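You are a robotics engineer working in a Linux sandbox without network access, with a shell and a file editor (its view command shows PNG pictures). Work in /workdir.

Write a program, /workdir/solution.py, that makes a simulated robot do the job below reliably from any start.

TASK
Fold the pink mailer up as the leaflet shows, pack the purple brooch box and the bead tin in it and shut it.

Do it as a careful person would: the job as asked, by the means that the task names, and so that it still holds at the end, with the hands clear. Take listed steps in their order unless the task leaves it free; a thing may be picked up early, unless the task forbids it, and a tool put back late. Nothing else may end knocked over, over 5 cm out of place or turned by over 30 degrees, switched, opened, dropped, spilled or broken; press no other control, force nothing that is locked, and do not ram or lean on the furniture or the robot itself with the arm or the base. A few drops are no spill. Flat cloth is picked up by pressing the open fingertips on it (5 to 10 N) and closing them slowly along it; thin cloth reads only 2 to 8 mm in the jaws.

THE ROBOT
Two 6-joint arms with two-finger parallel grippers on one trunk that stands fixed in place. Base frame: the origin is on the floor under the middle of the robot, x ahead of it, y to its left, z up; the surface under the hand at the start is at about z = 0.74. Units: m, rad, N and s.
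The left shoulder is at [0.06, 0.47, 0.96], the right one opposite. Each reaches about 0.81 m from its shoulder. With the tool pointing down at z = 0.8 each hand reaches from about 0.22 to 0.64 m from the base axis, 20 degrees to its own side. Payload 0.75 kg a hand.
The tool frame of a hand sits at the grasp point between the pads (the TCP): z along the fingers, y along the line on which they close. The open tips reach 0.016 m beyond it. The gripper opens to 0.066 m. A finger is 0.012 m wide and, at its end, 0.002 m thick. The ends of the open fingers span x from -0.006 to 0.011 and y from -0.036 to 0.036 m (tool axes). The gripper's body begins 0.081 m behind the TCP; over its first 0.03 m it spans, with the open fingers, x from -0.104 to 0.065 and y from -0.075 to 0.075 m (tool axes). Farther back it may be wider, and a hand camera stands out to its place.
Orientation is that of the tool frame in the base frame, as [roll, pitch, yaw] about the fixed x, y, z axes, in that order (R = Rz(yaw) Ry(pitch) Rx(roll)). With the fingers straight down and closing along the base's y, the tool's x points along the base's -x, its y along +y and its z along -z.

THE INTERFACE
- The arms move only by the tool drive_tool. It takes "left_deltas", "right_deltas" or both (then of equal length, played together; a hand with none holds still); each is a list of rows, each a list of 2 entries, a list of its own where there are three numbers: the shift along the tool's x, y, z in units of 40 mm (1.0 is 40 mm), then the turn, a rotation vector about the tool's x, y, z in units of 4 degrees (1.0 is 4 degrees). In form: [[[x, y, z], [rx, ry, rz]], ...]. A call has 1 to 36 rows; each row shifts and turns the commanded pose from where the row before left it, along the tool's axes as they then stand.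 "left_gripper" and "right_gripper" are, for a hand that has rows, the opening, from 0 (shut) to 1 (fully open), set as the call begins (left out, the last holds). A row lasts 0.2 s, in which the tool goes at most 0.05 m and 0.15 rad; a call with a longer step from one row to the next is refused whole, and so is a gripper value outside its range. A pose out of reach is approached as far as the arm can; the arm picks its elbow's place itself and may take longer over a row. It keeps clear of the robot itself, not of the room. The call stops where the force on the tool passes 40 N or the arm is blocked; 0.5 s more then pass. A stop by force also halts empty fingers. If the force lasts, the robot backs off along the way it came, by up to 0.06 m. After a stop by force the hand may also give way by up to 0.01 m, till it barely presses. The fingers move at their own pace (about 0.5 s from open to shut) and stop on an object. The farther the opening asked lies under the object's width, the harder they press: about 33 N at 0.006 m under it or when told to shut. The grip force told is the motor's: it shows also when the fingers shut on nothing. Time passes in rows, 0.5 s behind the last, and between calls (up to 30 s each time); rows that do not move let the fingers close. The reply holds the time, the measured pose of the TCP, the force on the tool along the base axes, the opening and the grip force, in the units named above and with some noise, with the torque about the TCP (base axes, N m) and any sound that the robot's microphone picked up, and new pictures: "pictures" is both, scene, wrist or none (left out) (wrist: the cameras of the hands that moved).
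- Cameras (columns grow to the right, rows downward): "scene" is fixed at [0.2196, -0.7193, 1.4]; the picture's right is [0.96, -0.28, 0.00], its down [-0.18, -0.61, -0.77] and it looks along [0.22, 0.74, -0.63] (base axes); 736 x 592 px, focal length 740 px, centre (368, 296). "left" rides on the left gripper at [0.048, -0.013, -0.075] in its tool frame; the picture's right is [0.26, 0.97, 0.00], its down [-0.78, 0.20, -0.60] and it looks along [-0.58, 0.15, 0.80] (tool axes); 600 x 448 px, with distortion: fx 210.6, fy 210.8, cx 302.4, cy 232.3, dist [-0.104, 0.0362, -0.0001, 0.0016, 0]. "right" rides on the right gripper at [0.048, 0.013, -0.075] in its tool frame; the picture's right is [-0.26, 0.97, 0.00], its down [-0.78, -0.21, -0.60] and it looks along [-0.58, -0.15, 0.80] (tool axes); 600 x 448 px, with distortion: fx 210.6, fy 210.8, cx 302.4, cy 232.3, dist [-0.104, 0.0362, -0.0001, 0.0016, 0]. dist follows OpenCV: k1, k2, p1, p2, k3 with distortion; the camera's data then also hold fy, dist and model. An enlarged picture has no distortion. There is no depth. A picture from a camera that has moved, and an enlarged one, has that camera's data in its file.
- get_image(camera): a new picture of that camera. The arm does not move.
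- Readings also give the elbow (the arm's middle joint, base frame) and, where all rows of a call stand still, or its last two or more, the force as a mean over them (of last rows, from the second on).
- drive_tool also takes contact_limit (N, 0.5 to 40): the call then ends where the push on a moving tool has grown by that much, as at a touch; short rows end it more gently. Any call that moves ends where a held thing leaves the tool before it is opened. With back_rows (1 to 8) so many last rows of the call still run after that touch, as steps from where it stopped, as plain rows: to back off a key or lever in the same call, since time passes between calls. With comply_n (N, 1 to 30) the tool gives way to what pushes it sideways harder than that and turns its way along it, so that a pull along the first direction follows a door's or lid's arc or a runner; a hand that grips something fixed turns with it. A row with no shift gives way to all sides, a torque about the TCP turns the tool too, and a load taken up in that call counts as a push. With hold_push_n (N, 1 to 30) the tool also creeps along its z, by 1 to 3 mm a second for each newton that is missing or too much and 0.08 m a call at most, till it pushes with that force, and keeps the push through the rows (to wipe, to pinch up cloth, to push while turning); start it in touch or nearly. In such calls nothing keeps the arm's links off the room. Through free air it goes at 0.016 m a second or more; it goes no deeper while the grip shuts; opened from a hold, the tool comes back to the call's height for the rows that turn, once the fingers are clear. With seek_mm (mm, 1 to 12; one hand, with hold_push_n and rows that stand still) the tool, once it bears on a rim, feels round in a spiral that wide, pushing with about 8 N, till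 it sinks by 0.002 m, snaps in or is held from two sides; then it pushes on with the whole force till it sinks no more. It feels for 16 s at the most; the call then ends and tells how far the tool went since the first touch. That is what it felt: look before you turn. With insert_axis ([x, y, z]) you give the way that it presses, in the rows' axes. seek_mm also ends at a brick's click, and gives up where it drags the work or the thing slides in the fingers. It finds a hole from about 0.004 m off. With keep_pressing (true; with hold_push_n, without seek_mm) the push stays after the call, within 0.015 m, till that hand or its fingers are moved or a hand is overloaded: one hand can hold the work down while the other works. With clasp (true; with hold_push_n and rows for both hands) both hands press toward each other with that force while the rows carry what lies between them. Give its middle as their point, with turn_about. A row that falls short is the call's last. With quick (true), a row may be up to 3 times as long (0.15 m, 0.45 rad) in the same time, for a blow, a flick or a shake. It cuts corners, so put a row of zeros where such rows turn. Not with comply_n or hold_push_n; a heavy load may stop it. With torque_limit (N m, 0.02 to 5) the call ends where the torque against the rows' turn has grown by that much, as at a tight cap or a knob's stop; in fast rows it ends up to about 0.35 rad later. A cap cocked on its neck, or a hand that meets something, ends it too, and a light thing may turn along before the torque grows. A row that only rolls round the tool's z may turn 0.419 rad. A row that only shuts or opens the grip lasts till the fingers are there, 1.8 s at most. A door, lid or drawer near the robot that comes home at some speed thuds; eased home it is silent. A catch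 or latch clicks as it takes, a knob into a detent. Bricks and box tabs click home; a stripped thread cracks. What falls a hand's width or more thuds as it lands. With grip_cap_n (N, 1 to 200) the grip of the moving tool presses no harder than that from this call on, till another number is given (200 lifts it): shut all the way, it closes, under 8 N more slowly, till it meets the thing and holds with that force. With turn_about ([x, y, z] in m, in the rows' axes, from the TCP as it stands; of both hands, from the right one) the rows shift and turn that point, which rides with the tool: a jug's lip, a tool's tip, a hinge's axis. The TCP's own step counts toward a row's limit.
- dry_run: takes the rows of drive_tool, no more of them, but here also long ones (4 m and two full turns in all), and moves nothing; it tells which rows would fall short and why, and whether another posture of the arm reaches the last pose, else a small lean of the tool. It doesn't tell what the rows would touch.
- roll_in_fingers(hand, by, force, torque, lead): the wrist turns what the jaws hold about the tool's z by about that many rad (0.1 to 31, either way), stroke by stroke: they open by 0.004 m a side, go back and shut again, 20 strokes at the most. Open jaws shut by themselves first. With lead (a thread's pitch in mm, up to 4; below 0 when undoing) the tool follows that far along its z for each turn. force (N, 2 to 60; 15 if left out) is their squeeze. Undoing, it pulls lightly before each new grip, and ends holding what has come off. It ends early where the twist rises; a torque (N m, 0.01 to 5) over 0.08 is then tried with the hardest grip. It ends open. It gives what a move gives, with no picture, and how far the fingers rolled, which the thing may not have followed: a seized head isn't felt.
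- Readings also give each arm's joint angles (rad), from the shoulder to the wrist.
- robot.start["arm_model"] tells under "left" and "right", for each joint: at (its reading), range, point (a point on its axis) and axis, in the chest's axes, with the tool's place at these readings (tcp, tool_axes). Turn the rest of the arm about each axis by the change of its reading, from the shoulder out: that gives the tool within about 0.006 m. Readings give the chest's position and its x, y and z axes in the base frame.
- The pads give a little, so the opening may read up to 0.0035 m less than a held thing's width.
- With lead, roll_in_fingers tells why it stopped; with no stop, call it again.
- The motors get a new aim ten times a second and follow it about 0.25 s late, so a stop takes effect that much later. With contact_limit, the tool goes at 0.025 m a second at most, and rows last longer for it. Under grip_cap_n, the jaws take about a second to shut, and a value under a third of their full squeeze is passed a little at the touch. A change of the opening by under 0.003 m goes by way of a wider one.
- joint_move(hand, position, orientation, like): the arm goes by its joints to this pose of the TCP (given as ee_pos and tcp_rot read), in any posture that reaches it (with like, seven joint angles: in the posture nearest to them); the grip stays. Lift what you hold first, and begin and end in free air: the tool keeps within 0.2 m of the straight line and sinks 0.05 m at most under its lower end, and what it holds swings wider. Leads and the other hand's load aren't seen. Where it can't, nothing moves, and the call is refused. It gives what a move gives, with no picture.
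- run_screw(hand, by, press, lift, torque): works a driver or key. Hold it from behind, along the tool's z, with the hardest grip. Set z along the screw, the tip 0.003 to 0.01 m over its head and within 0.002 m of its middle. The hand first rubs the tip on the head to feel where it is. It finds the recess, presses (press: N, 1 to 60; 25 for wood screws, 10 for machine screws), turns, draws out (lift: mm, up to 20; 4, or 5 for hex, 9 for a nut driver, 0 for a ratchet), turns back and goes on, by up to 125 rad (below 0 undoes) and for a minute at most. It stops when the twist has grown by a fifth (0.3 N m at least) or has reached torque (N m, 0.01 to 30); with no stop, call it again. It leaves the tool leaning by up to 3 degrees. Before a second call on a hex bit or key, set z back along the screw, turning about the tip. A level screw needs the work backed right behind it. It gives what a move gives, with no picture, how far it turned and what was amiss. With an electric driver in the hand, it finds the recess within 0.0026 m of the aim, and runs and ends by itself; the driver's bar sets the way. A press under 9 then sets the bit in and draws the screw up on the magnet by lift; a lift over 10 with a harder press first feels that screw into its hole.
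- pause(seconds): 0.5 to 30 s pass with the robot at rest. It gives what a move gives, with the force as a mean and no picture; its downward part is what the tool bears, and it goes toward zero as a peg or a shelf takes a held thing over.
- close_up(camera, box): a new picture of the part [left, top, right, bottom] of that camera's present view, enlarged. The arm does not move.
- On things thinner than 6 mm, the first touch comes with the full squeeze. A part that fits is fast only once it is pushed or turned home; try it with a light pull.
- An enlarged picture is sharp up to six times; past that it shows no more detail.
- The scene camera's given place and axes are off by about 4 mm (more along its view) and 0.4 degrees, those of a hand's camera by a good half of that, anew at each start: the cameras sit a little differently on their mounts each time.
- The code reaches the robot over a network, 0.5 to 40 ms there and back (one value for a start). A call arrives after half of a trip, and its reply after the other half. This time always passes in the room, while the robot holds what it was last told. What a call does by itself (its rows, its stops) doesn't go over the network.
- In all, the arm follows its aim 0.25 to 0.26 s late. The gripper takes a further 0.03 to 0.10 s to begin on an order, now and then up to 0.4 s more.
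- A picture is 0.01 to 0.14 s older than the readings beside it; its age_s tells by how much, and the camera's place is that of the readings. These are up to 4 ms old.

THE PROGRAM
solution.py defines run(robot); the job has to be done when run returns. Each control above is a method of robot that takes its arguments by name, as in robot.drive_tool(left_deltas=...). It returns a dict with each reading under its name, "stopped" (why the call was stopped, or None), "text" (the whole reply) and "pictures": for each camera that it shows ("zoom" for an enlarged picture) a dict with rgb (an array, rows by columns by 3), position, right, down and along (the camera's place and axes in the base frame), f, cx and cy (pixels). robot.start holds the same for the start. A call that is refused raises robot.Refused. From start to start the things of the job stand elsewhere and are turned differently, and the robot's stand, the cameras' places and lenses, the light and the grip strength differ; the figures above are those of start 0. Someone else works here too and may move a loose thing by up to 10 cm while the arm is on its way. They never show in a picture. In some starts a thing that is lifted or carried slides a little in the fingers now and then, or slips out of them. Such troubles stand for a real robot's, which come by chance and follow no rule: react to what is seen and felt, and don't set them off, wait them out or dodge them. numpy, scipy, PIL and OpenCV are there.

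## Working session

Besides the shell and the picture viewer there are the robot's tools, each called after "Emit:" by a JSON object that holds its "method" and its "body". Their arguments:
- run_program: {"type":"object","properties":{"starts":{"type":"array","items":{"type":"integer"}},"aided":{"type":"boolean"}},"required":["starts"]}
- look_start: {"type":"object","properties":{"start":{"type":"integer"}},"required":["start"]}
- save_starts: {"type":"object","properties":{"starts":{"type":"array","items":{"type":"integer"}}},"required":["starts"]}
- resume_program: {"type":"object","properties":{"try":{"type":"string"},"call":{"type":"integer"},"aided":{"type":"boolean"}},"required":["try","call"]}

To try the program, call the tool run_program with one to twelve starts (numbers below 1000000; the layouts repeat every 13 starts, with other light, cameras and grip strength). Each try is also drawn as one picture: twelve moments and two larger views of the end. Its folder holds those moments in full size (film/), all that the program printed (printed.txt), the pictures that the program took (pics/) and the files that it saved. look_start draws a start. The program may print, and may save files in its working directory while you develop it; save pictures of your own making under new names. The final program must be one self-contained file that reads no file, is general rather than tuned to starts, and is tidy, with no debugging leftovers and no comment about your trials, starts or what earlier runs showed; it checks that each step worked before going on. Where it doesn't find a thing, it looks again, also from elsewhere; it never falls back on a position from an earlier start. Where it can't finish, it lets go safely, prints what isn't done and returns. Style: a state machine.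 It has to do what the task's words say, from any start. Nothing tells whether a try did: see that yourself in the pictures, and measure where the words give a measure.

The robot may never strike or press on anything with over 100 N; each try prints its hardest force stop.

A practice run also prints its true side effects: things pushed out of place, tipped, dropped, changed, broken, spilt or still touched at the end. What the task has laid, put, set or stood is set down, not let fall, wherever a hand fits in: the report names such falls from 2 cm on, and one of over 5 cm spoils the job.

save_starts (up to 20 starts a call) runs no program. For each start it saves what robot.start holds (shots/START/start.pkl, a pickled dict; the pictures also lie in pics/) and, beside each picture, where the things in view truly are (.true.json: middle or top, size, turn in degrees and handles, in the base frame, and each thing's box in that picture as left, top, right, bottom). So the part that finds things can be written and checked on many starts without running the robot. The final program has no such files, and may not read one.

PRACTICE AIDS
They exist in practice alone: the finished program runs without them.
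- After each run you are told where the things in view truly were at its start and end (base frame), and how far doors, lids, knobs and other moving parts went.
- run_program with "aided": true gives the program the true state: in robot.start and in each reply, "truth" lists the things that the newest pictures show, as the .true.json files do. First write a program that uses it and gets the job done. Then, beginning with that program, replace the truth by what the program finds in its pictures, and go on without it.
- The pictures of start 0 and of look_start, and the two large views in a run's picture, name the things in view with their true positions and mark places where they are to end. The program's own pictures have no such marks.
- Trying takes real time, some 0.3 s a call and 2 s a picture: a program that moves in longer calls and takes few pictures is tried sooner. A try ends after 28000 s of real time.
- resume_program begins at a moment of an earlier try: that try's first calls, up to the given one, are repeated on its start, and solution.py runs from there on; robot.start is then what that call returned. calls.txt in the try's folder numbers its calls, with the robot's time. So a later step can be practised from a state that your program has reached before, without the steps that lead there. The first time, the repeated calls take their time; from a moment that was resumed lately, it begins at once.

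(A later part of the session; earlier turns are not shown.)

```bash
cd /workdir; ls; wc -l src/*.py; cat src/p0_head.py src/p1_arms.py
```

```text
build.py
dev
mont.py
o.sh
pics
runs
shots
solution.py
src
src_0300
src_0440
src_0535
src_0700
start0
tab.py
usedev.sh
v
  107 src/p0_head.py
  265 src/p1_arms.py
   68 src/p2_mailer.py
  296 src/p3_sight.py
  109 src/p4_moves.py
  111 src/p5_looks.py
  444 src/p6_steps.py
  139 src/p7_machine.py
 1539 total
"""Fold the pink mailer, pack the brooch box and the bead tin in it, and shut it.

Lengths are in mm and angles in degrees, joint angles apart. Work on the mailer is planned in its
own frame: the origin is on the table under the middle of its floor, u runs to the robot's right,
v toward the lid and z up.
"""
from collections import Counter
from enum import Enum

import cv2
import numpy as np
from scipy.ndimage import gaussian_filter1d
from scipy.spatial import cKDTree
from scipy.spatial.transform import Rotation

U, V, Z = np.eye(3)
LEFT, RIGHT = -1, 1
SIDES = (LEFT, RIGHT)
NAME = {LEFT: "left", RIGHT: "right"}
TABLE = 740.0


class Trouble(Exception):
    """A step cannot be carried out."""


class Slip(Trouble):
    """What the jaws held has left them."""


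# ---------------------------------------------------------------- geometry

def sin(degrees):
    return np.sin(np.radians(degrees))


def cos(degrees):
    return np.cos(np.radians(degrees))


def unit(vector):
    return np.asarray(vector, float) / np.linalg.norm(vector)


def wrap(degrees, period=360):
    return (degrees + period / 2) % period - period / 2


def turn(axis, degrees):
    x, y, z = axis
    cross = np.array([[0, -z, y], [z, 0, -x], [-y, x, 0]])
    return np.eye(3) + sin(degrees) * cross + (1 - cos(degrees)) * cross @ cross


def place(point=(0, 0, 0), axes=np.eye(3)):
    pose = np.eye(4)
    pose[:3, :3], pose[:3, 3] = axes, point
    return pose


def about(point, axis, degrees):
    axes = turn(axis, degrees)
    return place(point - axes @ point, axes)


def nudge(change):
    """The pose for a shift and a rotation vector."""
    return place(change[:3], Rotation.from_rotvec(change[3:], degrees=True).as_matrix())


def apply(pose, points):
    return np.asarray(points, float) @ pose[:3, :3].T + pose[:3, 3]


def inverse(pose):
    return place(-pose[:3, :3].T @ pose[:3, 3], pose[:3, :3].T)


def rotation_vector(axes):
    return Rotation.from_matrix(axes).as_rotvec(degrees=True)


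def gap(a, b):
    """The distance and the angle between two poses."""
    angle = np.arccos(np.clip((np.sum(a[:3, :3] * b[:3, :3]) - 1) / 2, -1, 1))
    return np.linalg.norm(a[:3, 3] - b[:3, 3]), np.degrees(angle)


def blend(a, b, share):
    swing = nudge(np.r_[0, 0, 0, share * rotation_vector(a[:3, :3].T @ b[:3, :3])])
    return place(a[:3, 3] + share * (b[:3, 3] - a[:3, 3]), a[:3, :3] @ swing[:3, :3])


def on_table(x, y, yaw):
    return place((x, y, TABLE), turn(Z, yaw))


def coordinates(frame):
    return frame[0, 3], frame[1, 3], np.degrees(np.arctan2(frame[1, 0], frame[0, 0]))


def block(low, high, spacing=16):
    """Points that fill a box."""
    ranges = [np.linspace(a, b, int(np.ceil((b - a) / spacing)) + 1) for a, b in zip(low, high)]
    return np.stack(np.meshgrid(*ranges), -1).reshape(-1, len(low))


# ---------------------------------------------------------------- arms

JOINTS = [0, 1, 3, 4, 5, 6]
JOINT_STIFFNESS = np.array([70, 280, 250, 78, 45, 12.0])    # N m / rad
FRICTION = np.array([0.11, 0.1, 0.29, 0.14, 0.19, 0.15])    # degrees by which a joint trails its aim
LOAD_FRICTION = np.array([0, 0.14, 0.03, 0.26, 0, 0])       # the same for each 100 mm of lever of the hand's weight
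SAG = np.array([0, 0.22, 0.17, 0.5, 0.38, 0])               # degrees for each 100 mm of that lever
USUAL_JOINTS = np.radians([40, 25, 90, 20, 60, 0])
OPEN = 66.0
TIP = np.array([2.0, 0.0, 16.0])                            # between the fingertips, tool frame
HULL = np.vstack([block((-4, -35, -15), (8, 35, 16)), block((-18, -52, -55), (20, 52, -20)),
                  block((-20, -72, -105), (20, 72, -70)), block((25, -25, -112), (65, 25, -78)),
                  block((-115, -24, -148), (-25, 24, -98), 24), block((-25, -25, -215), (25, 25, -105), 25)])


def tool(back, camera):
    """Tool axes for a hand whose wrist lies toward `back` and whose camera is toward `camera`."""
    z = -unit(back)
    x = unit(camera - z * (z @ camera))
    return np.c_[x, np.cross(z, x), z]


def finger(axes, toward, opening=OPEN):
    """The tip of the finger that stands toward a direction, in the tool frame."""
    return TIP + np.sign(axes[:, 1] @ toward) * opening / 2 * V


def at(point, axes, tip=TIP):
    return place(np.subtract(point, axes @ tip), axes)


class Hand:
    """One arm: its kinematics, its calibration and the aim that its motors have."""

    def __init__(self, side, start):
        self.name = NAME[side]
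        model = start["arm_model"][self.name]
        chest = np.array(start["chest position"])
        self.zero = np.array(model["at"])[JOINTS]
        self.limits = np.array(model["range"])[JOINTS]
        self.points = 1000 * (np.array(model["point"])[JOINTS] + chest)
        self.axes = np.array([unit(model["axis"][j]) for j in JOINTS])
        u, _, vt = np.linalg.svd(np.array(model["tool_axes"]).T)
        self.home = place(1000 * (model["tcp"] + chest), u @ vt)
        self.offsets = np.zeros(6)
        self.shift = np.zeros(3)
        self.mount = np.zeros(6)
        self.restart(start)

    def restart(self, reading):
        """At the start and after a stop, the motors aim so that the arm rests where it is."""
        self.joints = self.joints_read(reading)
        self.drift, self.bend, self.push = np.zeros(6), np.zeros(6), np.zeros(3)
        self.aim_at(self.joints, self.push)

    def chain(self, joints):
        """The tool's pose and the Jacobian at these joint angles."""
        axes, origin, points, directions = np.eye(3), np.zeros(3), [], []
        for point, axis, angle in zip(self.points, self.axes, np.degrees(joints - self.zero)):
            points.append(axes @ point + origin)
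            directions.append(axes @ axis)
            swing = turn(axis, angle)
            origin, axes = origin + axes @ (point - swing @ point), axes @ swing
        pose = place(origin, axes) @ self.home
        return pose, np.c_[np.cross(directions, pose[:3, 3] - np.array(points)), directions].T

    def invert(self, pose, joints):
        scale = np.array([1e-3, 1e-3, 1e-3, 1, 1, 1])
        for _ in range(40):
            now, jacobian = self.chain(joints)
            swing = np.radians(rotation_vector(pose[:3, :3] @ now[:3, :3].T))
            error, jacobian = scale * np.r_[pose[:3, 3] - now[:3, 3], swing], scale[:, None] * jacobian
            if np.abs(error).max() < 1e-5:
                return joints
            step = np.linalg.solve(jacobian.T @ jacobian + 1e-6 * np.eye(6), jacobian.T @ error)
            joints = joints + step * min(1, 0.4 / np.abs(step).max())
        raise Trouble(f"the {self.name} hand cannot reach its place")

    def pose_read(self, reading):
        axes = Rotation.from_euler("xyz", reading[self.name + "_tcp_rot"]).as_matrix()
        return place(1000 * np.array(reading[self.name + "_ee_pos"]), axes)

    def joints_read(self, reading):
        return self.invert(self.pose_read(reading), np.array(reading[self.name + "_joint angles"])[JOINTS])

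    def pose(self, joints):
        """Where the tool truly is when the joints read so."""
        return place(self.shift) @ self.chain(joints + self.offsets)[0]

    def solve(self, pose, near):
        joints = self.invert(place(-self.shift) @ pose, near + self.offsets) - self.offsets
        if np.any(joints < self.limits[:, 0]) or np.any(joints > self.limits[:, 1]):
            raise Trouble(f"the {self.name} arm cannot take the joint angles {np.degrees(joints).round()}")
        return joints

    def posture(self, pose):
        """The joints for a pose, with the wrist bent its usual way."""
        joints = self.invert(pose, USUAL_JOINTS)
        if joints[4] < 0:
            joints = joints * (1, 1, 1, 1, -1, 1) + (0, 0, 0, np.pi, 0, np.pi)
        return self.solve(pose, wrap(joints, 2 * np.pi))

    def between(self, start, end):
        """Joint angles on the straight way between two postures, a row apart."""
        count = 1
        while True:
            track = np.linspace(start, end, count + 1)
            poses = [self.pose(joints) for joints in track]
            size = max(np.max(np.divide(gap(a, b), (35, 7))) for a, b in zip(poses, poses[1:]))
            if size <= 1:
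                return list(track[1:])
            count = int(count * size) + 1

    def routes(self, pose, detours):
        """Joint tracks to a pose: the straight one first, then ones that step aside at either end or both."""
        start, end = self.joints, self.posture(pose)
        yield [start] + self.between(start, end)
        for detour in detours:
            for ends in (start,), (end,), (start, end):
                try:
                    stops = [start] + [self.solve(place(detour) @ self.pose(joints), joints) for joints in ends] + [end]
                except Trouble:
                    continue
                yield [start] + [joints for leg in zip(stops, stops[1:]) for joints in self.between(*leg)]

    def room(self, joints, obstacles):
        """The hand's distance from the obstacles, the table and the robot's stand."""
        x, y, z = apply(self.pose(joints), HULL).T
        stand = np.hypot(np.maximum(x - 174, 0), np.maximum(z - TABLE - 95, 0))
        return min(obstacles.query(np.c_[x, y, z], distance_upper_bound=40)[0].min(), z.min() - TABLE, stand.min())

    def freedom(self, joints):
        """The degrees to the nearest joint limit or to a straight wrist."""
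        return np.degrees(min(np.abs(joints[:, None] - self.limits).min(), abs(joints[4])))

    def aim_at(self, joints, force):
        """The pose to command for these joints: ahead of them by sag, friction and the wanted push."""
        pose, jacobian = self.chain(joints)
        bend = jacobian.T @ np.r_[force, np.cross(pose[:3, :3] @ TIP, force)] / 1000 / JOINT_STIFFNESS
        self.drift = np.clip(self.drift + np.degrees(joints + bend - self.joints - self.bend) / 0.15, -1, 1)
        self.joints, self.bend = joints, bend
        levers = (jacobian[2] + np.cross(jacobian[3:].T, -120 * pose[:3, 2])[:, 2]) / 100
        ahead = SAG * levers + (FRICTION + LOAD_FRICTION * np.abs(levers)) * self.drift
        self.aim = self.chain(joints + bend + np.radians(ahead))[0]
        return self.aim


def divide(legs, step, swing):
    """Cuts legs, a pair of poses a hand, into equally many pieces and gives the pose after each."""
    count = max(1, int(np.ceil(np.max(np.array([gap(*leg) for leg in legs.values()]) / (step, swing)) - 0.01)))
    return {side: [blend(*leg, k / count) for k in range(1, count + 1)] for side, leg in legs.items()}


def row(start, end):
    step = inverse(start) @ end
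    return [(step[:3, 3] / 40).tolist(), (rotation_vector(step[:3, :3]) / 4).tolist()]


class Arms:
    """Moves both hands. Poses and pushes are given in `frame`, in dicts by side."""

    def __init__(self, robot):
        self.robot = robot
        self.reading = robot.start
        self.hands = {side: Hand(side, robot.start) for side in SIDES}
        self.frame = np.eye(4)
        self.aligned = False
        self.clicks = 0

    def note_down(self, reading):
        self.reading = reading
        self.clicks += reading["text"].count("click")

    def wanted(self, side):
        hand = self.hands[side]
        return inverse(self.frame) @ hand.pose(hand.joints)

    def reached(self, side):
        hand = self.hands[side]
        return inverse(self.frame) @ hand.pose(hand.joints_read(self.reading))

    def width(self, side):
        return 1000 * self.reading[NAME[side] + "_width"]

    def move(self, paths, step=20, swing=7, **options):
        """Goes in straight lines from pose to pose, at most `step` mm and `swing` degrees a row."""
        paths = {side: path if isinstance(path, list) else [path] for side, path in paths.items()}
        tracks = {side: [self.hands[side].joints] for side in paths}
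        for index in range(max(map(len, paths.values()))):
            legs = {side: (self.hands[side].pose(tracks[side][-1]), self.frame @ path[min(index, len(path) - 1)])
                    for side, path in paths.items()}
            for side, poses in divide(legs, step, swing).items():
                for pose in poses:
                    tracks[side].append(self.hands[side].solve(pose, tracks[side][-1]))
        self.play({side: track[1:] for side, track in tracks.items()}, **options)

    def travel(self, poses, obstacles, **options):
        """Goes by the joints through free air, making a detour where obstacles are near the way."""
        tracks = {}
        for side, pose in poses.items():
            hand, other = self.hands[side], self.hands[-side]
            others = [other.pose(other.joints)] if -side not in poses else [self.frame @ poses[-side]]
            tree = cKDTree(np.vstack([obstacles] + [apply(pose, HULL) for pose in others]))
            tracks[side], best = None, -np.inf
            for track in hand.routes(self.frame @ pose, [self.frame[:3, :3] @ way * size for size in (50, 110)
                                                         for way in (Z, (side, -0.3, 0.5), (side / 2, -1, 0.3))]):
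                room = np.array([hand.room(joints, tree) for joints in track])
                tips = np.array([apply(hand.pose(joints), TIP) for joints in track])
                needed = [room[end] + 0.15 * np.linalg.norm(tips - tips[end], axis=1) for end in (0, -1)]
                spare = np.min(room - np.minimum(np.min(needed, 0), 25))
                if spare > best + 2:
                    tracks[side], best = track[1:], spare
                if spare > -2:
                    break
        self.play(tracks, **options)

    def play(self, tracks, push=None, grip=None, stay=0, **options):
        """Sends joint tracks; a push lasts till another is given."""
        aims = {side: [self.hands[side].aim] for side in tracks}
        length = max(map(len, tracks.values())) + stay
        before = {side: self.hands[side].push for side in tracks}
        for side, force in (push or {}).items():
            self.hands[side].push = self.frame[:3, :3] @ force
        for index in range(length):
            share, legs = min(1, (index + 1) / min(3, length)), {}
            for side, track in tracks.items():
                hand = self.hands[side]
                force = before[side] + share * (hand.push - before[side])
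                legs[side] = aims[side][-1], hand.aim_at(track[min(index, len(track) - 1)], force)
            for side, poses in divide(legs, 48, 8.3).items():
                aims[side] += poses
        rows = {side: [row(*leg) for leg in zip(poses, poses[1:])] for side, poses in aims.items()}
        options.update({NAME[side] + "_gripper": opening / OPEN for side, opening in (grip or {}).items()})
        for first in range(0, max(map(len, rows.values())), 36):
            deltas = {NAME[side] + "_deltas": rows[side][first:first + 36] for side in rows}
            try:
                self.note_down(self.robot.drive_tool(**deltas, **options))
                stopped = self.reading["stopped"] or "out of reach" in self.reading["text"] and "a pose is out of reach"
            except self.robot.Refused as refusal:
                stopped = str(refusal)
            if stopped:
                for side in rows:
                    self.hands[side].restart(self.reading)
                self.aligned = False
                raise (Slip if "left the tool" in stopped else Trouble)(stopped)

    def align(self):
        """Rows are steps from the commanded pose, which no reading tells: this sets it to a known one."""
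        if self.aligned:
            return
        self.aligned = True
        for hand in self.hands.values():
            hand.restart(self.reading)
            try:
                self.reading = self.robot.joint_move(
                    hand=hand.name, position=(hand.aim[:3, 3] / 1000).tolist(),
                    orientation=Rotation.from_matrix(hand.aim[:3, :3]).as_euler("xyz").tolist(),
                    like=list(self.reading[hand.name + "_joint angles"]))
            except self.robot.Refused as refusal:
                print(f"The {hand.name} arm keeps its aim: {refusal}")

    def wait(self, seconds):
        self.note_down(self.robot.pause(seconds=seconds))
```

```bash
cd /workdir; cat src/p2_mailer.py src/p4_moves.py
```

```text
# ---------------------------------------------------------------- the mailer

CARD = 2.8
HALF_WIDTH, HALF_DEPTH, WALL = 98.3, 61.5, 61.0
EAR_ROOT, EAR_TIP = 95.0, 153.0
TOP_ROOT, INNER_ROOT, INNER_TIP = 159.3, 166.2, 226.2
LID_ROOT, TUCK_ROOT, TUCK_TIP = 122.7, 241.8, 297.3
WING_ROOT, WING_TIP = 86.5, 139.5


def mirrored(half):
    return half + [(-u, v) for u, v in half[::-1]]


def panels():
    """Each panel's parent, a point of its crease, the way it lies from there, and its outline."""
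    table = {
        "floor": (None, (0, 0), V, mirrored([(HALF_WIDTH, -HALF_DEPTH), (HALF_WIDTH, HALF_DEPTH)])),
        "front": ("floor", (0, -HALF_DEPTH), -V,
                  mirrored([(4, -113), (9, -117), (11, -122.5), (EAR_ROOT, -122.5), (EAR_ROOT, -HALF_DEPTH)])),
        "back": ("floor", (0, HALF_DEPTH), V, mirrored([(EAR_ROOT, HALF_DEPTH), (EAR_ROOT, LID_ROOT)])),
        "lid": ("back", (0, LID_ROOT), V, mirrored([(WING_ROOT, LID_ROOT), (WING_ROOT, TUCK_ROOT)])),
        "tuck": ("lid", (0, TUCK_ROOT), V,
                 mirrored([(82.8, TUCK_ROOT), (83, 274.5), (81.4, 283), (76.5, 290.6), (69.3, 296), (61, TUCK_TIP)])),
    }
    ear = [(EAR_ROOT, 64), (EAR_TIP, 68.6), (EAR_TIP, 104.6), (128, 118.3), (EAR_ROOT, 120.5)]
    halves = {
        "wing": ("lid", WING_ROOT, [(WING_ROOT, 124.5), (96, 126.3), (104.6, 130.8), (113.4, 138), (122, 147.8),
                                    (130.9, 161.2), (WING_TIP, 175), (WING_TIP, 218), (WING_ROOT, 235.8)]),
        "back ear": ("back", EAR_ROOT, ear),
        "front ear": ("front", EAR_ROOT, [(u, -v) for u, v in ear]),
        "outer": ("floor", HALF_WIDTH, [(HALF_WIDTH, -63), (TOP_ROOT, -63), (TOP_ROOT, 63), (HALF_WIDTH, 63)]),
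        "top": ("outer", TOP_ROOT, [(TOP_ROOT, -59), (INNER_ROOT, -58.7), (INNER_ROOT, 58.7), (TOP_ROOT, 59)]),
        "inner": ("top", INNER_ROOT, [(INNER_ROOT, -58.7), (INNER_TIP, -55.9), (INNER_TIP, 55.9), (INNER_ROOT, 58.7)]),
    }
    for side in SIDES:
        for name, (parent, root, outline) in halves.items():
            table[name, side] = ((parent, side) if parent in halves else parent, (side * root, 0), side * U,
                                 [(side * u, v) for u, v in outline])
    return table


PANELS = panels()
CREASES = [name for name in PANELS if name != "floor"]


def filling(outline, spacing):
    """Points in the middle of the card that fill a panel."""
    outline = np.array(outline, np.float32)
    points = block(outline.min(0), outline.max(0), spacing)
    inside = [cv2.pointPolygonTest(outline, point, True) > -1 for point in points.tolist()]
    return np.c_[points[inside], np.full(sum(inside), CARD / 2)]


FILLING = {name: filling(outline, 9) for name, (_, _, _, outline) in PANELS.items()}


def folded(angles):
    """The pose of each panel in the mailer's frame; a panel's own frame is that of the flat blank."""
    poses = {}
    for name, (parent, root, way, _) in PANELS.items():
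        if parent is None:
            poses[name] = np.eye(4)
        else:
            poses[name] = poses[parent] @ about(np.r_[root, CARD / 2], np.cross(way, Z), angles.get(name, 0))
    return poses


# ---------------------------------------------------------------- ways of handling card

NO_PUSH = np.zeros(3)


def leaning(side, lean, toward_lid=0):
    """The direction from fingertips to wrist, leaning outward and turned toward the lid."""
    return np.array([side * sin(lean) * cos(toward_lid), sin(lean) * sin(toward_lid), cos(lean)])


def sweep(start, end, step=15):
    return np.linspace(start, end, int(np.ceil(abs(end - start) / step)) + 1)[1:]


class Folder:
    """The moves that the steps of the job are made of."""

    def __init__(self, robot):
        self.arms = Arms(robot)
        self.angles = {name: 0.0 for name in CREASES}

    def tip(self, side, tip=TIP):
        return apply(self.arms.reached(side), tip)

    def card(self):
        return np.vstack([apply(pose, FILLING[name]) for name, pose in standing(self.arms.frame, self.angles).items()])

    def travel(self, poses, **options):
        self.arms.travel(poses, self.card(), **options)

    def shift(self, side, by, **options):
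        return self.arms.move({side: place(by) @ self.arms.wanted(side)}, **options)

    def rise(self, *sides, height=90):
        """Lets go of any push and takes the fingertips straight up."""
        poses = {side: self.arms.wanted(side) for side in sides}
        paths = {side: place(Z * max(0, height - apply(pose, TIP)[2])) @ pose for side, pose in poses.items()}
        self.arms.move(paths, step=30, push={side: NO_PUSH for side in sides})

    def land(self, side, spot, axes, level, tip=TIP):
        """Comes down on a surface at about this level and tells where it was met."""
        self.arms.move({side: at((*spot, level + 7), axes, tip)}, push={side: NO_PUSH})
        self.arms.move({side: at((*spot, level - 1), axes, tip)}, step=4, push={side: -3 * Z}, stay=1)
        return self.tip(side, tip)[2]

    def hold(self, side, spot, back, force=16, entry=(0, 0, 75), level=CARD + 2.5, camera=Z):
        """Pins the mailer to the table with the fingertips."""
        axes = tool(back, camera)
        self.travel({side: at(np.r_[spot, level] + entry, axes)}, grip={side: 0})
        met = self.land(side, spot, axes, level)
        if met > level + 5:
            raise Trouble("the fingers meet something above the place to hold")
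        self.arms.move({side: at((*spot, met), axes)}, push={side: -force * Z}, stay=2)

    def let_go(self, side, by=(0, 0, 80)):
        self.shift(side, 8 * Z, push={side: NO_PUSH})
        self.shift(side, by)

    def work(self, side, path, push, bracing=1.0, **options):
        """Moves one hand against the card while the other, which holds the mailer, braces against its push."""
        arms, path = self.arms, path if isinstance(path, list) else [path]
        held, brace = arms.wanted(-side), np.r_[-bracing * push[:2], arms.hands[-side].push[2]]
        for _ in range(4):
            try:
                return arms.move({side: path, -side: held}, push={side: push, -side: brace}, **options)
            except Slip:
                path = path[np.argmin([gap(pose, arms.reached(side))[0] for pose in path]):]
        raise Trouble("the card keeps slipping from the fingers")

    def insist(self, side, ways, rounds, most=16):
        """Keeps a hand at its place along some directions, against the card's spring, while a crease gives."""
        arms = self.arms
        for _ in range(rounds):
            off = self.tip(side) - apply(arms.wanted(side), TIP)
            push = arms.frame[:3, :3].T @ arms.hands[side].push - 0.3 * sum(way * (way @ off) for way in ways)
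            arms.move({side: arms.wanted(side)}, push={side: push * min(1, most / np.linalg.norm(push))}, stay=2)

    def pry(self, side, root, way, length, camera, top, force=8, lean=0):
        """Lifts a flat flap by the friction of a fingertip on its edge, till it keeps some of the bend."""
        axes = tool(way * sin(13) + leaning(side, lean), camera)
        tip = finger(axes, way)

        def along(angle):
            return way * cos(angle) + Z * sin(angle)

        def on_arc(angle, radius=length):
            return at(root + radius * along(angle) + level * Z, axes, tip)

        outside = root + way * (length + 6)
        self.travel({side: at(outside + 45 * Z, axes, tip)}, grip={side: OPEN})
        level = self.land(side, outside[:2], axes, 1.5, tip) - 0.3
        self.work(side, on_arc(0, length - 1), -9 * way - 5.5 * Z, bracing=0.5, step=2, stay=2)
        self.work(side, [on_arc(angle) for angle in sweep(0, top, 8)], -force * along(top / 2), bracing=0.7, step=9)
        self.arms.wait(2)
        self.work(side, on_arc(top - 8, length + 16), NO_PUSH)

    def scoop(self, side, root, way, length, axes, depth=15):
        """Slides the lower finger along the table under a raised edge; gives the poses that carry it round the crease."""
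        tip = finger(axes, way)

        def on_arc(angle, radius=length - depth):
            return at(root + radius * (way * cos(angle) + Z * sin(angle)) + level * cos(angle) * Z, axes, tip)

        outside = root + way * (length + 9)
        self.travel({side: at(outside + 7 * way + 50 * Z, axes, tip)}, grip={side: OPEN})
        level = self.land(side, outside[:2], axes, 2.5, tip) + 0.5
        self.work(side, on_arc(0), -1.5 * way, step=6)
        level += 4
        return on_arc
```

```bash
cd /workdir; cat src/p6_steps.py
```

```text
# ---------------------------------------------------------------- the steps of the job

EAR_IN = 66
HOVER = 110
SLOTS = {"brooch box": (-29, -4), "bead tin": (33, -4)}


def gripping(lean):
    """A grip across a thing whose length lies along y, the wrist leaning toward its near end."""
    return at((0, -30 * lean, 6), tool((0, -lean, 1), V))


class Job(Watcher):

    def __init__(self, robot):
        super().__init__(robot)
        self.load = None
        self.set_in = set()

    def slide_to(self, x, force=6):
        """Drags the mailer under both hands till it lies square, so far ahead of the robot; it trails a little."""
        arms, goal = self.arms, on_table(x, 0, -90)
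        spots = [(195, 0), (195, 40)] + ([(135, 90), (120, 198)] if self.angles["back"] < 10 else [])
        for side in SIDES:
            spot = max(np.multiply(spots, (side, 1)), key=lambda spot: min(280, apply(arms.frame, (*spot, 0))[0]))
            if self.angles["outer", side] < 15:
                self.hold(side, spot, leaning(side, 8, 20), force)
            else:
                self.hold(side, (side * 20, -20), leaning(side, 21), force)
        start, held = arms.frame, {side: arms.wanted(side) for side in SIDES}
        paths = {side: [inverse(start) @ blend(start, goal, share) @ held[side] for share in sweep(0, 1.12, 0.25)]
                 for side in SIDES}
        push = {side: force * (0.55 * unit(paths[side][-1][:3, 3] - held[side][:3, 3]) - Z) for side in SIDES}
        arms.move(paths, step=7, swing=2, push=push, stay=1)
        arms.frame = goal
        self.note('slid')
        self.rise(*SIDES)

    def take_wing(self):
        """Gets the jaws round the lid's left wing."""
        arms, root, length = self.arms, np.array([-WING_ROOT, 198, 0]), WING_TIP - WING_ROOT
        shape = self.angles["back"], self.angles["lid"], self.angles["wing", LEFT]
        if shape[0] > 20:
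            self.travel({LEFT: self.on_wing(*shape, 95)}, grip={LEFT: 44})
            arms.move({LEFT: self.on_wing(*shape)})
            arms.move({LEFT: self.on_wing(*shape)}, grip={LEFT: 0}, stay=3)
        else:
            self.hold(RIGHT, (60, 198), leaning(RIGHT, 35))
            if shape[2] < 16:
                self.pry(LEFT, root, -U, length, -V, 40)
                self.rise(LEFT, height=60)
            on_arc = self.scoop(LEFT, root, -U, length, tool(leaning(LEFT, 48), V))
            arms.move({LEFT: [on_arc(15), on_arc(30)]}, step=6, push={LEFT: NO_PUSH})
            self.angles["wing", LEFT] = 34
            arms.move({LEFT: self.on_wing(0, 0, 36, 30)}, grip={LEFT: 26})
            arms.move({LEFT: self.on_wing(0, 0, 36)}, grip={LEFT: 0}, stay=3)
            self.rise(RIGHT, height=30)
        self.note('gripped')
        if not 1.1 < arms.width(LEFT) < 5:
            raise Trouble("the wing is not between the jaws")

    @staticmethod
    def on_wing(wall, lid, wing, depth=18):
        pose = folded({"back": wall, "lid": lid, ("wing", LEFT): wing})["wing", LEFT]
        return pose @ at((-WING_ROOT - depth, 198, CARD / 2), tool((-cos(10), sin(10), 0), V))

    def crease_back(self, top=158):
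        """Swings the lid over by its wing and presses the back wall so far that it stands upright when let go."""
        arms = self.arms

        def swung(wall):
            lid = np.interp(wall, (60, 110, 145, 165), (0, -15, -18, -26))
            return self.on_wing(wall, lid, np.interp(wall, (0, 80, 120, 150), (36, 8, 0, -15)))

        def on_wall(wall):
            return at(apply(folded({"back": wall})["back"], (30, HALF_DEPTH + 50, 0)), tool(leaning(RIGHT, 18, 25), Z))

        def swing(start, end, push):
            arms.move({LEFT: [swung(wall) for wall in sweep(start, end, 10)]}, step=12, push={LEFT: push})

        self.hold(RIGHT, (-10, -36), leaning(RIGHT, 24, 0), entry=(0, 0, 25))
        swing(min(self.angles["back"], 59), 60, -2 * V + Z)
        swing(60, 108, -3 * V - Z)
        arms.move({LEFT: swung(110)}, push={LEFT: -3 * V - 5 * Z}, stay=2)
        self.rise(RIGHT, height=12)
        self.note('free')
        self.shift(RIGHT, (220, -15, 90))
        swing(110, 148, -2 * V - 5 * Z)
        self.note('over')
        arms.move({RIGHT: [place((170, 15, 70)) @ on_wall(130), place((0, 8, 25)) @ on_wall(130)]}, step=30)
        arms.move({RIGHT: [on_wall(140), on_wall(150), on_wall(top)], LEFT: [swung(148), swung(150), swung(top)]}, step=8,
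                  push={RIGHT: -5 * Z, LEFT: -2 * Z})
        self.note('top')
        self.insist(RIGHT, [V, Z], 7)
        self.note('top')
        arms.move({RIGHT: place((0, 8, 25)) @ on_wall(130), LEFT: swung(148)}, push={RIGHT: NO_PUSH, LEFT: -2 * V - 3 * Z})
        self.shift(RIGHT, (190, 10, 45), step=30)
        swing(148, 95, NO_PUSH)
        ahead = on_table(424, 20, -95)
        arms.move({LEFT: inverse(arms.frame) @ ahead @ swung(95)}, step=14, swing=2)
        arms.frame = ahead
        arms.move({LEFT: swung(95)}, grip={LEFT: 40}, stay=2)
        arms.move({LEFT: self.on_wing(95, -10, 5, 85)})
        self.angles.update({"back": 85, "lid": 0, ("wing", LEFT): 5, ("back ear", LEFT): -14, ("back ear", RIGHT): -14})

    def raise_back(self):
        self.take_wing()
        self.crease_back()

    def crease_front(self, top=144):
        arms, length = self.arms, 60.3
        root = np.array([36, -HALF_DEPTH, 0])
        self.hold(RIGHT, (86, 14), leaning(RIGHT, 42, 0), 21, entry=(45, -20, 50))
        if self.angles["front"] < 16:
            self.pry(LEFT, root, -V, length, -U, 48, 11, lean=11)
        on_arc = self.scoop(LEFT, root, -V, length, tool(leaning(LEFT, 33, -62), -U), depth=10)
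        self.note('under')
        self.work(LEFT, [on_arc(angle) for angle in sweep(0, 60, 10)], 2 * Z + 2 * V, step=7)
        self.note('60')
        self.work(LEFT, [on_arc(angle) for angle in sweep(60, 110)], 4.5 * V, step=8)
        self.note('110')
        self.work(LEFT, [on_arc(angle) for angle in sweep(110, top, 10)], 3 * V - 5 * Z, step=8)
        self.note('top')
        self.insist(LEFT, [Z], 7)
        self.note('top')
        self.work(LEFT, [on_arc(angle) for angle in sweep(top, 70)], NO_PUSH, step=10)
        self.angles.update({"front": 88, ("front ear", LEFT): -15, ("front ear", RIGHT): -15})
        self.rise(LEFT, height=90)
        self.let_go(RIGHT, (45, -20, 45))

    def fold_ear(self, side, end, top=142):
        """Pushes an ear of the front (end -1) or back wall round its upright crease."""
        arms, name = self.arms, ("front ear" if end < 0 else "back ear", side)
        wall = self.angles["front" if end < 0 else "back"]
        height = 15
        hinge = np.array([side * EAR_ROOT, end * (HALF_DEPTH + height / np.tan(np.radians(wall))), height])

        axes = tool(leaning(side, 52, -17), -V) if end > 0 else tool(leaning(side, 35), Z)

        def behind(angle, radius=43, off=5):
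            way = side * cos(angle) * U - end * sin(angle) * V
            return at(hinge + radius * way + off * (side * sin(angle) * U + end * cos(angle) * V), axes)

        first = min(self.angles[name], 0) - 10
        start = behind(first, off=22)
        self.travel({side: place(65 * Z + 55 * side * U) @ start}, grip={side: 0})
        arms.move({side: start})
        arms.move({side: [behind(angle) for angle in sweep(first, top)]}, step=10)
        self.note('top')
        arms.wait(4)
        arms.move({side: [behind(angle) for angle in sweep(top, 55, 30)]}, step=14)
        self.angles[name] = 80
        self.shift(side, (side * 70, 0, 65))

    def fold_ears(self, side):
        self.hold(-side, (-side * 20, -20), leaning(-side, 21))
        for end, name in (1, "back ear"), (-1, "front ear"):
            if self.angles[name, side] < EAR_IN:
                self.fold_ear(side, end)
        self.rise(-side)

    @staticmethod
    def on_flap(side, outer, roll, panel, reach, v=-33):
        """A point on the outside of a side flap, `reach` from its pair of top creases."""
        top = np.interp(roll, (0, 80, 180), (0, 60, 90))
        pose = folded({("outer", side): outer, ("top", side): top, ("inner", side): roll - top})[panel, side]
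        return apply(pose, (side * (INNER_ROOT + reach if panel == "inner" else TOP_ROOT - reach), v, 0))

    def hold_floor(self, side):
        """Pins the floor with the hand that stands opposite a side wall."""
        self.hold(-side, (-side * 24, -6), leaning(-side, 15, -30), entry=(0, -12, 85), camera=V - 0.2 * side * U)

    def raise_flap(self, side):
        """Brings a side flap up with one finger, so that it stays standing."""
        way, root, length = side * U, np.array([side * HALF_WIDTH, -4, 0]), INNER_TIP - HALF_WIDTH
        axes = tool(leaning(side, 48) - 0.2 * V, -V)
        self.hold_floor(side)
        if apply(folded(self.angles)["inner", side], (side * INNER_TIP, 0, 0))[2] < 16:
            self.pry(side, root, way, length, -V, 24, 6)
            self.note('pried')
        self.scoop(side, root, way, length, axes, 19)
        self.note('under')
        path = [at(self.on_flap(side, outer, 18, "inner", 42, -4), axes, finger(axes, way)) for outer in sweep(-10, 80)]
        self.work(side, path, -way, step=10)
        self.note('up')
        self.arms.wait(3)
        self.work(side, place(130 * way + 10 * Z) @ path[-1], NO_PUSH)
        self.angles.update(flap(side, 44, 8))
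        self.let_go(-side, (0, -12, 85))

    def roll_flap(self, side):
        """One hand pushes the flap over the ears; the other takes over, folds it down and pins the floor before it."""
        arms, way = self.arms, side * U

        def astride(u, z, lean, opening=33):
            axes = tool(leaning(side, lean) - 0.2 * V, -V)
            return at((side * u, -5, z), axes, finger(axes, way, opening))

        def inside(roll, reach=44):
            spot = self.on_flap(side, 90, roll, "inner", reach, -5) + 2 * (Z * sin(roll) + way * cos(roll))
            return at(spot, tool(leaning(-side, 38, -14), V - 0.2 * way))

        self.travel({side: astride(262, 22, 50, OPEN)}, grip={side: OPEN})
        self.work(side, [astride(u, z, 50, OPEN) for u, z in ((200, 20), (135, 28), (103, 42))], -2 * way, step=12)
        self.work(side, astride(103, 50, 46), -2 * way - 2 * Z, grip={side: 33}, stay=1)
        self.work(side, astride(100, 43, 36), -way - 5 * Z, step=5, swing=4, stay=1)
        self.note('over')
        self.shift(-side, 40 * Z, push={-side: NO_PUSH})
        arms.move({-side: [place(-30 * way) @ inside(70), inside(75), inside(95)]})
        self.work(-side, [inside(roll) for roll in sweep(95, 135)], way - 3 * Z, step=8)
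        self.note('135')
        arms.move({side: astride(100, 46, 60), -side: inside(150)}, push={side: -4 * way, -side: 3 * way - 2 * Z}, swing=5)
        self.work(-side, [inside(165, 48), inside(180, 53)], 5 * way - Z, step=6, stay=1)
        self.note('180')
        self.work(-side, inside(180, 60), 5 * way - 5 * Z, step=4, stay=1)
        self.work(-side, inside(180, 60), 2 * way - 16 * Z, stay=2)
        self.note('pinned')
        arms.move({side: astride(118, 58, 60)}, push={side: NO_PUSH})
        self.angles.update({**flap(side, 90, 180), ("back ear", side): 90, ("front ear", side): 90})

    def seat_flap(self, side, clicks):
        """Presses the tabs of a rolled side wall home with the flat of the shut fingers."""
        arms, spot = self.arms, (side * 87, -5)
        axes = tool(leaning(side, 60) - 0.2 * V, -V)
        arms.move({side: at((side * 105, -5, 82), axes)}, grip={side: 0}, stay=2)
        level = self.land(side, spot, axes, 68)
        for _ in range(5):
            for force in 10, 24:
                arms.move({side: at((*spot, level - 1), axes)}, push={side: -force * Z}, stay=3)
            arms.wait(3)
            self.note('waited')
            if arms.clicks > clicks:
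                break
        arms.move({side: at((*spot, level + 8), axes)}, push={side: NO_PUSH})
        self.shift(side, (side * 70, 0, 35))

    def fold_side(self, side):
        clicks = self.arms.clicks
        self.hold_floor(side)
        self.roll_flap(side)
        self.seat_flap(side, clicks)
        self.shift(-side, (-side * 6, 0, 8), push={-side: NO_PUSH})
        self.shift(-side, (-side * 55, -15, 80))

    def carry_to(self, x):
        """Moves the mailer by a finished side wall till it stands square, so far ahead of the robot."""
        arms, goal, side = self.arms, on_table(x, 0, -90), RIGHT if self.locked(RIGHT) else LEFT
        pose = at((side * 95, -22, 44), tool(Z - 0.3 * V, -V))
        self.travel({side: place(50 * Z - 15 * V) @ pose}, grip={side: 40})
        arms.move({side: pose})
        arms.move({side: pose}, grip={side: 0}, stay=3)
        arms.move({side: inverse(arms.frame) @ goal @ pose}, step=8, swing=3, stay=1)
        arms.frame = goal
        arms.move({side: pose}, grip={side: 40}, stay=2)
        self.shift(side, 50 * Z - 15 * V)

    def move_to(self, x):
        if any(map(self.locked, SIDES)):
            self.carry_to(x)
        else:
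            self.slide_to(x)

    def on_panel(self, name, changes, spot, back, camera):
        """A pose with the fingers in a panel's plane; spot and directions are those of the flat blank."""
        return folded({**self.angles, **changes})[name] @ at((*spot, CARD / 2), tool((*back, 0), np.r_[camera, 0]))

    def bend_wings(self, top=85, lean=32):
        """Takes both wings between the jaws and turns them forward."""
        arms = self.arms

        def held(side, angle, out=0):
            back = np.array([side * sin(lean), cos(lean)])
            return self.on_panel(("wing", side), {("wing", side): angle}, (side * 121, 200) + out * back, back, (side, 0))

        first = {side: self.angles["wing", side] for side in SIDES}
        self.travel({side: held(side, first[side], 60) for side in SIDES}, grip={side: 44 for side in SIDES})
        arms.move({side: held(side, first[side]) for side in SIDES})
        arms.move({side: held(side, first[side]) for side in SIDES}, grip={side: 0 for side in SIDES}, stay=3)
        arms.move({side: [held(side, angle) for angle in np.linspace(first[side], top, 7)] for side in SIDES}, swing=5)
        arms.wait(4)
        arms.move({side: [held(side, angle) for angle in sweep(top, 50)] for side in SIDES})
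        self.angles.update({("wing", side): 45 for side in SIDES})
        arms.move({side: held(side, 50) for side in SIDES}, grip={side: 30 for side in SIDES}, stay=2)
        arms.move({side: held(side, 50, 55) for side in SIDES})

    def crease_wing(self, side):
        """Pinches a wing toward the lid, one finger behind the lid, so that it stays square."""
        lid, axes = folded(self.angles)["lid"], tool((side * sin(58), cos(58), 0), V)

        def astride(u, ahead, behind):
            return lid @ at((side * u, 196, CARD / 2 + (ahead - behind) / 2), axes)

        def go(u, ahead, behind, push, **options):
            self.work(side, astride(u, ahead, behind), -side * push * U, grip={side: ahead + behind}, **options)

        self.hold(-side, (-side * 22, -12), unit((-side * 0.08, -0.2, 1)), camera=V, entry=(0, -17, 85))
        self.travel({side: astride(165, 28, 16)}, grip={side: 44})
        go(112, 28, 16, 0, step=12)
        go(88, 34, 10, 2.5, step=6)
        go(68, 31, 3, 3, step=6)
        go(54, 15, 2, 1.5, step=4, stay=2)
        self.note('pinched')
        self.arms.wait(3)
        go(68, 32, 10, 0, step=6)
        go(150, 32, 14, 0)
        self.angles["wing", side] = 88
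        self.let_go(-side, (0, -20, 80))

    def hold_rim(self, side, force=14):
        """Pins the mailer by the top of a finished side wall, clear of the lid's way."""
        self.hold(side, (side * 94.5, -22), leaning(side, 48), force, entry=(side * 25, 0, 35), level=66, camera=-V)

    def bend_tuck(self, side=RIGHT, top=92, lean=24):
        """Takes the tuck flap between the jaws and turns it forward."""
        arms, back = self.arms, np.array([side * sin(lean), cos(lean)])

        def held(angle, out=0):
            return self.on_panel("tuck", {"tuck": angle}, (side * 36, 274) + out * back, back, (side, 0))

        first = self.angles["tuck"]
        self.hold_rim(-side)
        self.travel({side: place(side * 85 * U) @ held(first, 10)}, grip={side: 44})
        arms.move({side: held(first)})
        arms.move({side: held(first)}, grip={side: 0}, stay=3)
        arms.move({side: [held(angle) for angle in sweep(first, top)]}, swing=5)
        arms.wait(3)
        arms.move({side: [held(angle) for angle in sweep(top, 52)]})
        self.angles["tuck"] = 50
        arms.move({side: held(52)}, grip={side: 30}, stay=2)
        arms.move({side: held(52, 55)})
        self.let_go(-side, (-side * 30, 0, 30))

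    def grip_on(self, side, pose, leans=(0.2,)):
        """The way round to take a thing, and the grip in its frame, that leave the hand most room and freedom."""
        hand, obstacles = self.arms.hands[side], cKDTree(self.card())

        def merit(choice):
            try:
                postures = [hand.posture(place(height * Z) @ choice[0] @ choice[1]) for height in (25, HOVER)]
            except Trouble:
                return -np.inf
            return min(hand.room(postures[0], obstacles), *map(hand.freedom, postures)) - 20 * abs(choice[1][1, 2] - 0.2)

        return max(((pose @ place(axes=turn(Z, flip)), gripping(lean)) for lean in leans for flip in (0, 180)), key=merit)

    def pick(self, thing, leans=(0.2,)):
        """Looks at a thing from straight above and lifts it a little; gives the hand's side and its grip."""
        arms, pose = self.arms, self.places[thing]
        for _ in range(4):
            side = RIGHT if pose[1, 3] < 0 else LEFT
            expected, grip = self.grip_on(side, pose, leans)
            self.travel({side: place(HOVER * Z) @ inverse(arms.frame) @ expected @ grip}, grip={side: OPEN}, stay=1)
            above = self.views = [self.view(self.cameras[side])]
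            middle = self.find(thing)[:2, 3]
            pose, score = search_thing(self.views, thing, middle - 8, middle + 8, 1)
            pose = min(pose, pose @ place(axes=turn(Z, 180)), key=lambda pose: gap(pose, expected)[1])
            self.note(f'hover {thing} {score:.2f}', pose)
            if self.views is above and max(gap(pose, expected)) < 14:
                break
        else:
            raise Trouble(f"the {thing} does not stay where it is seen")
        held = inverse(arms.frame) @ pose @ grip
        arms.move({side: [place(35 * Z) @ held, held]}, step=15, stay=1)
        arms.move({side: held}, grip={side: 0}, stay=4)
        self.check_load(side, thing)
        self.load = side
        self.shift(side, 14 * Z, step=7)
        return side, grip

    def check_load(self, side, thing):
        if abs(self.arms.width(side) - THINGS[thing][0] + 2) > 5:
            raise Slip(f"the {thing} is not square between the jaws")

    def set_down(self, side, pose):
        """Lowers what a hand holds the last few millimetres and opens the jaws a little."""
        arms = self.arms
        arms.move({side: place(-Z) @ pose}, step=4, push={side: -3 * Z}, stay=1)
        arms.move({side: place(-Z) @ pose}, grip={side: min(OPEN, arms.width(side) + 10)}, push={side: NO_PUSH}, stay=3)
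        self.load = None

    def park(self, thing):
        """Sets a thing down beside the room that the folding needs."""
        side, grip = self.pick(thing)
        card, hand = cKDTree(self.card()), self.arms.hands[side]
        spot = max(((400, -side * y, TABLE) for y in (395, 440, 490)), key=lambda spot: min(card.query(spot)[0], 105))
        start, end = self.arms.wanted(side), inverse(self.arms.frame) @ place(spot, turn(Z, 90)) @ grip
        track = hand.between(hand.joints, hand.posture(self.arms.frame @ place(14 * Z) @ end))
        poses = [inverse(self.arms.frame) @ hand.pose(joints) for joints in track]
        self.arms.move({side: [place((start[2, 3] - pose[2, 3]) * Z) @ pose for pose in poses]}, step=25)
        self.check_load(side, thing)
        self.set_down(side, end)
        self.places[thing] = place(spot, turn(Z, 90))
        self.rise(side, height=70)

    def pack(self, thing):
        arms = self.arms
        side, grip = self.pick(thing)
        end = place((*SLOTS[thing], CARD)) @ grip
        self.rise(side, height=45)
        self.travel({side: place((side * 150 - end[0, 3], -70, 90)) @ end})
        self.check_load(side, thing)
        arms.move({side: [place((0, -25, 85)) @ end, place((0, -6, 50)) @ end, place(8 * Z) @ end]}, step=18)
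        self.check_load(side, thing)
        self.set_down(side, end)
        self.note('set')
        arms.move({side: [place((0, -6, 50)) @ end, place((0, -30, 95)) @ end]})
        self.set_in.add(thing)

    def shut_lid(self, side=RIGHT):
        """Pinches the corner of lid and tuck flap, leads the flap in behind the front wall and presses the lid down."""
        arms = self.arms

        def contacts(rise, tuck, back):
            self.angles.update({"back": back, "lid": 180 - back - rise, "tuck": tuck})
            poses = folded(self.angles)
            return apply(poses["lid"], (side * 20, TUCK_ROOT - 35, 0)), apply(poses["tuck"], (side * 20, TUCK_ROOT + 36, 0))

        def pinching(rise, tuck, back=87):
            on_lid, on_tuck = contacts(rise, tuck, back)
            outward, lean = unit(np.cross(U, on_lid - on_tuck)), np.interp(rise, (35, 80), (10, 54))
            axes = tool(outward * cos(lean) + side * U * sin(lean), side * U)
            return at((on_lid + on_tuck) / 2, axes), min(OPEN, np.linalg.norm(on_lid - on_tuck)), outward

        def pressing(rise, tilt):
            axes = turn(U, tilt) @ tool(leaning(side, 10), side * U)
            return at(contacts(rise, 90, 87)[0], axes, finger(axes, V, width))

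        rise = 180 - self.angles["back"] - self.angles["lid"]
        self.hold_rim(-side)
        pose, width, outward = pinching(rise, self.angles["tuck"], self.angles["back"])
        self.travel({side: place(18 * outward + 110 * side * U) @ pose}, grip={side: OPEN})
        arms.move({side: [place(14 * outward + 15 * side * U) @ pose, place(4 * outward) @ pose]}, step=14)
        for stage in (min(rise, 82), 58), (70, 66), (58, 76), (47, 87), (38, 97), (32, 105), (26, 105), (20, 100):
            pose, width, outward = pinching(*stage)
            self.work(side, pose, -2.5 * outward, step=8, swing=5, grip={side: width})
            self.note(f'{stage[0]:.0f}')
        self.work(side, [pressing(17, 20), pressing(14, -8)], -3 * Z, step=6, swing=5)
        self.note('turned')
        self.work(side, pressing(0, -8), -7 * Z, step=5, stay=2)
        self.note('down')
        arms.wait(8)
        self.rise(side, height=130)
        self.note('free')
        self.let_go(-side, (-side * 30, 0, 60))
```

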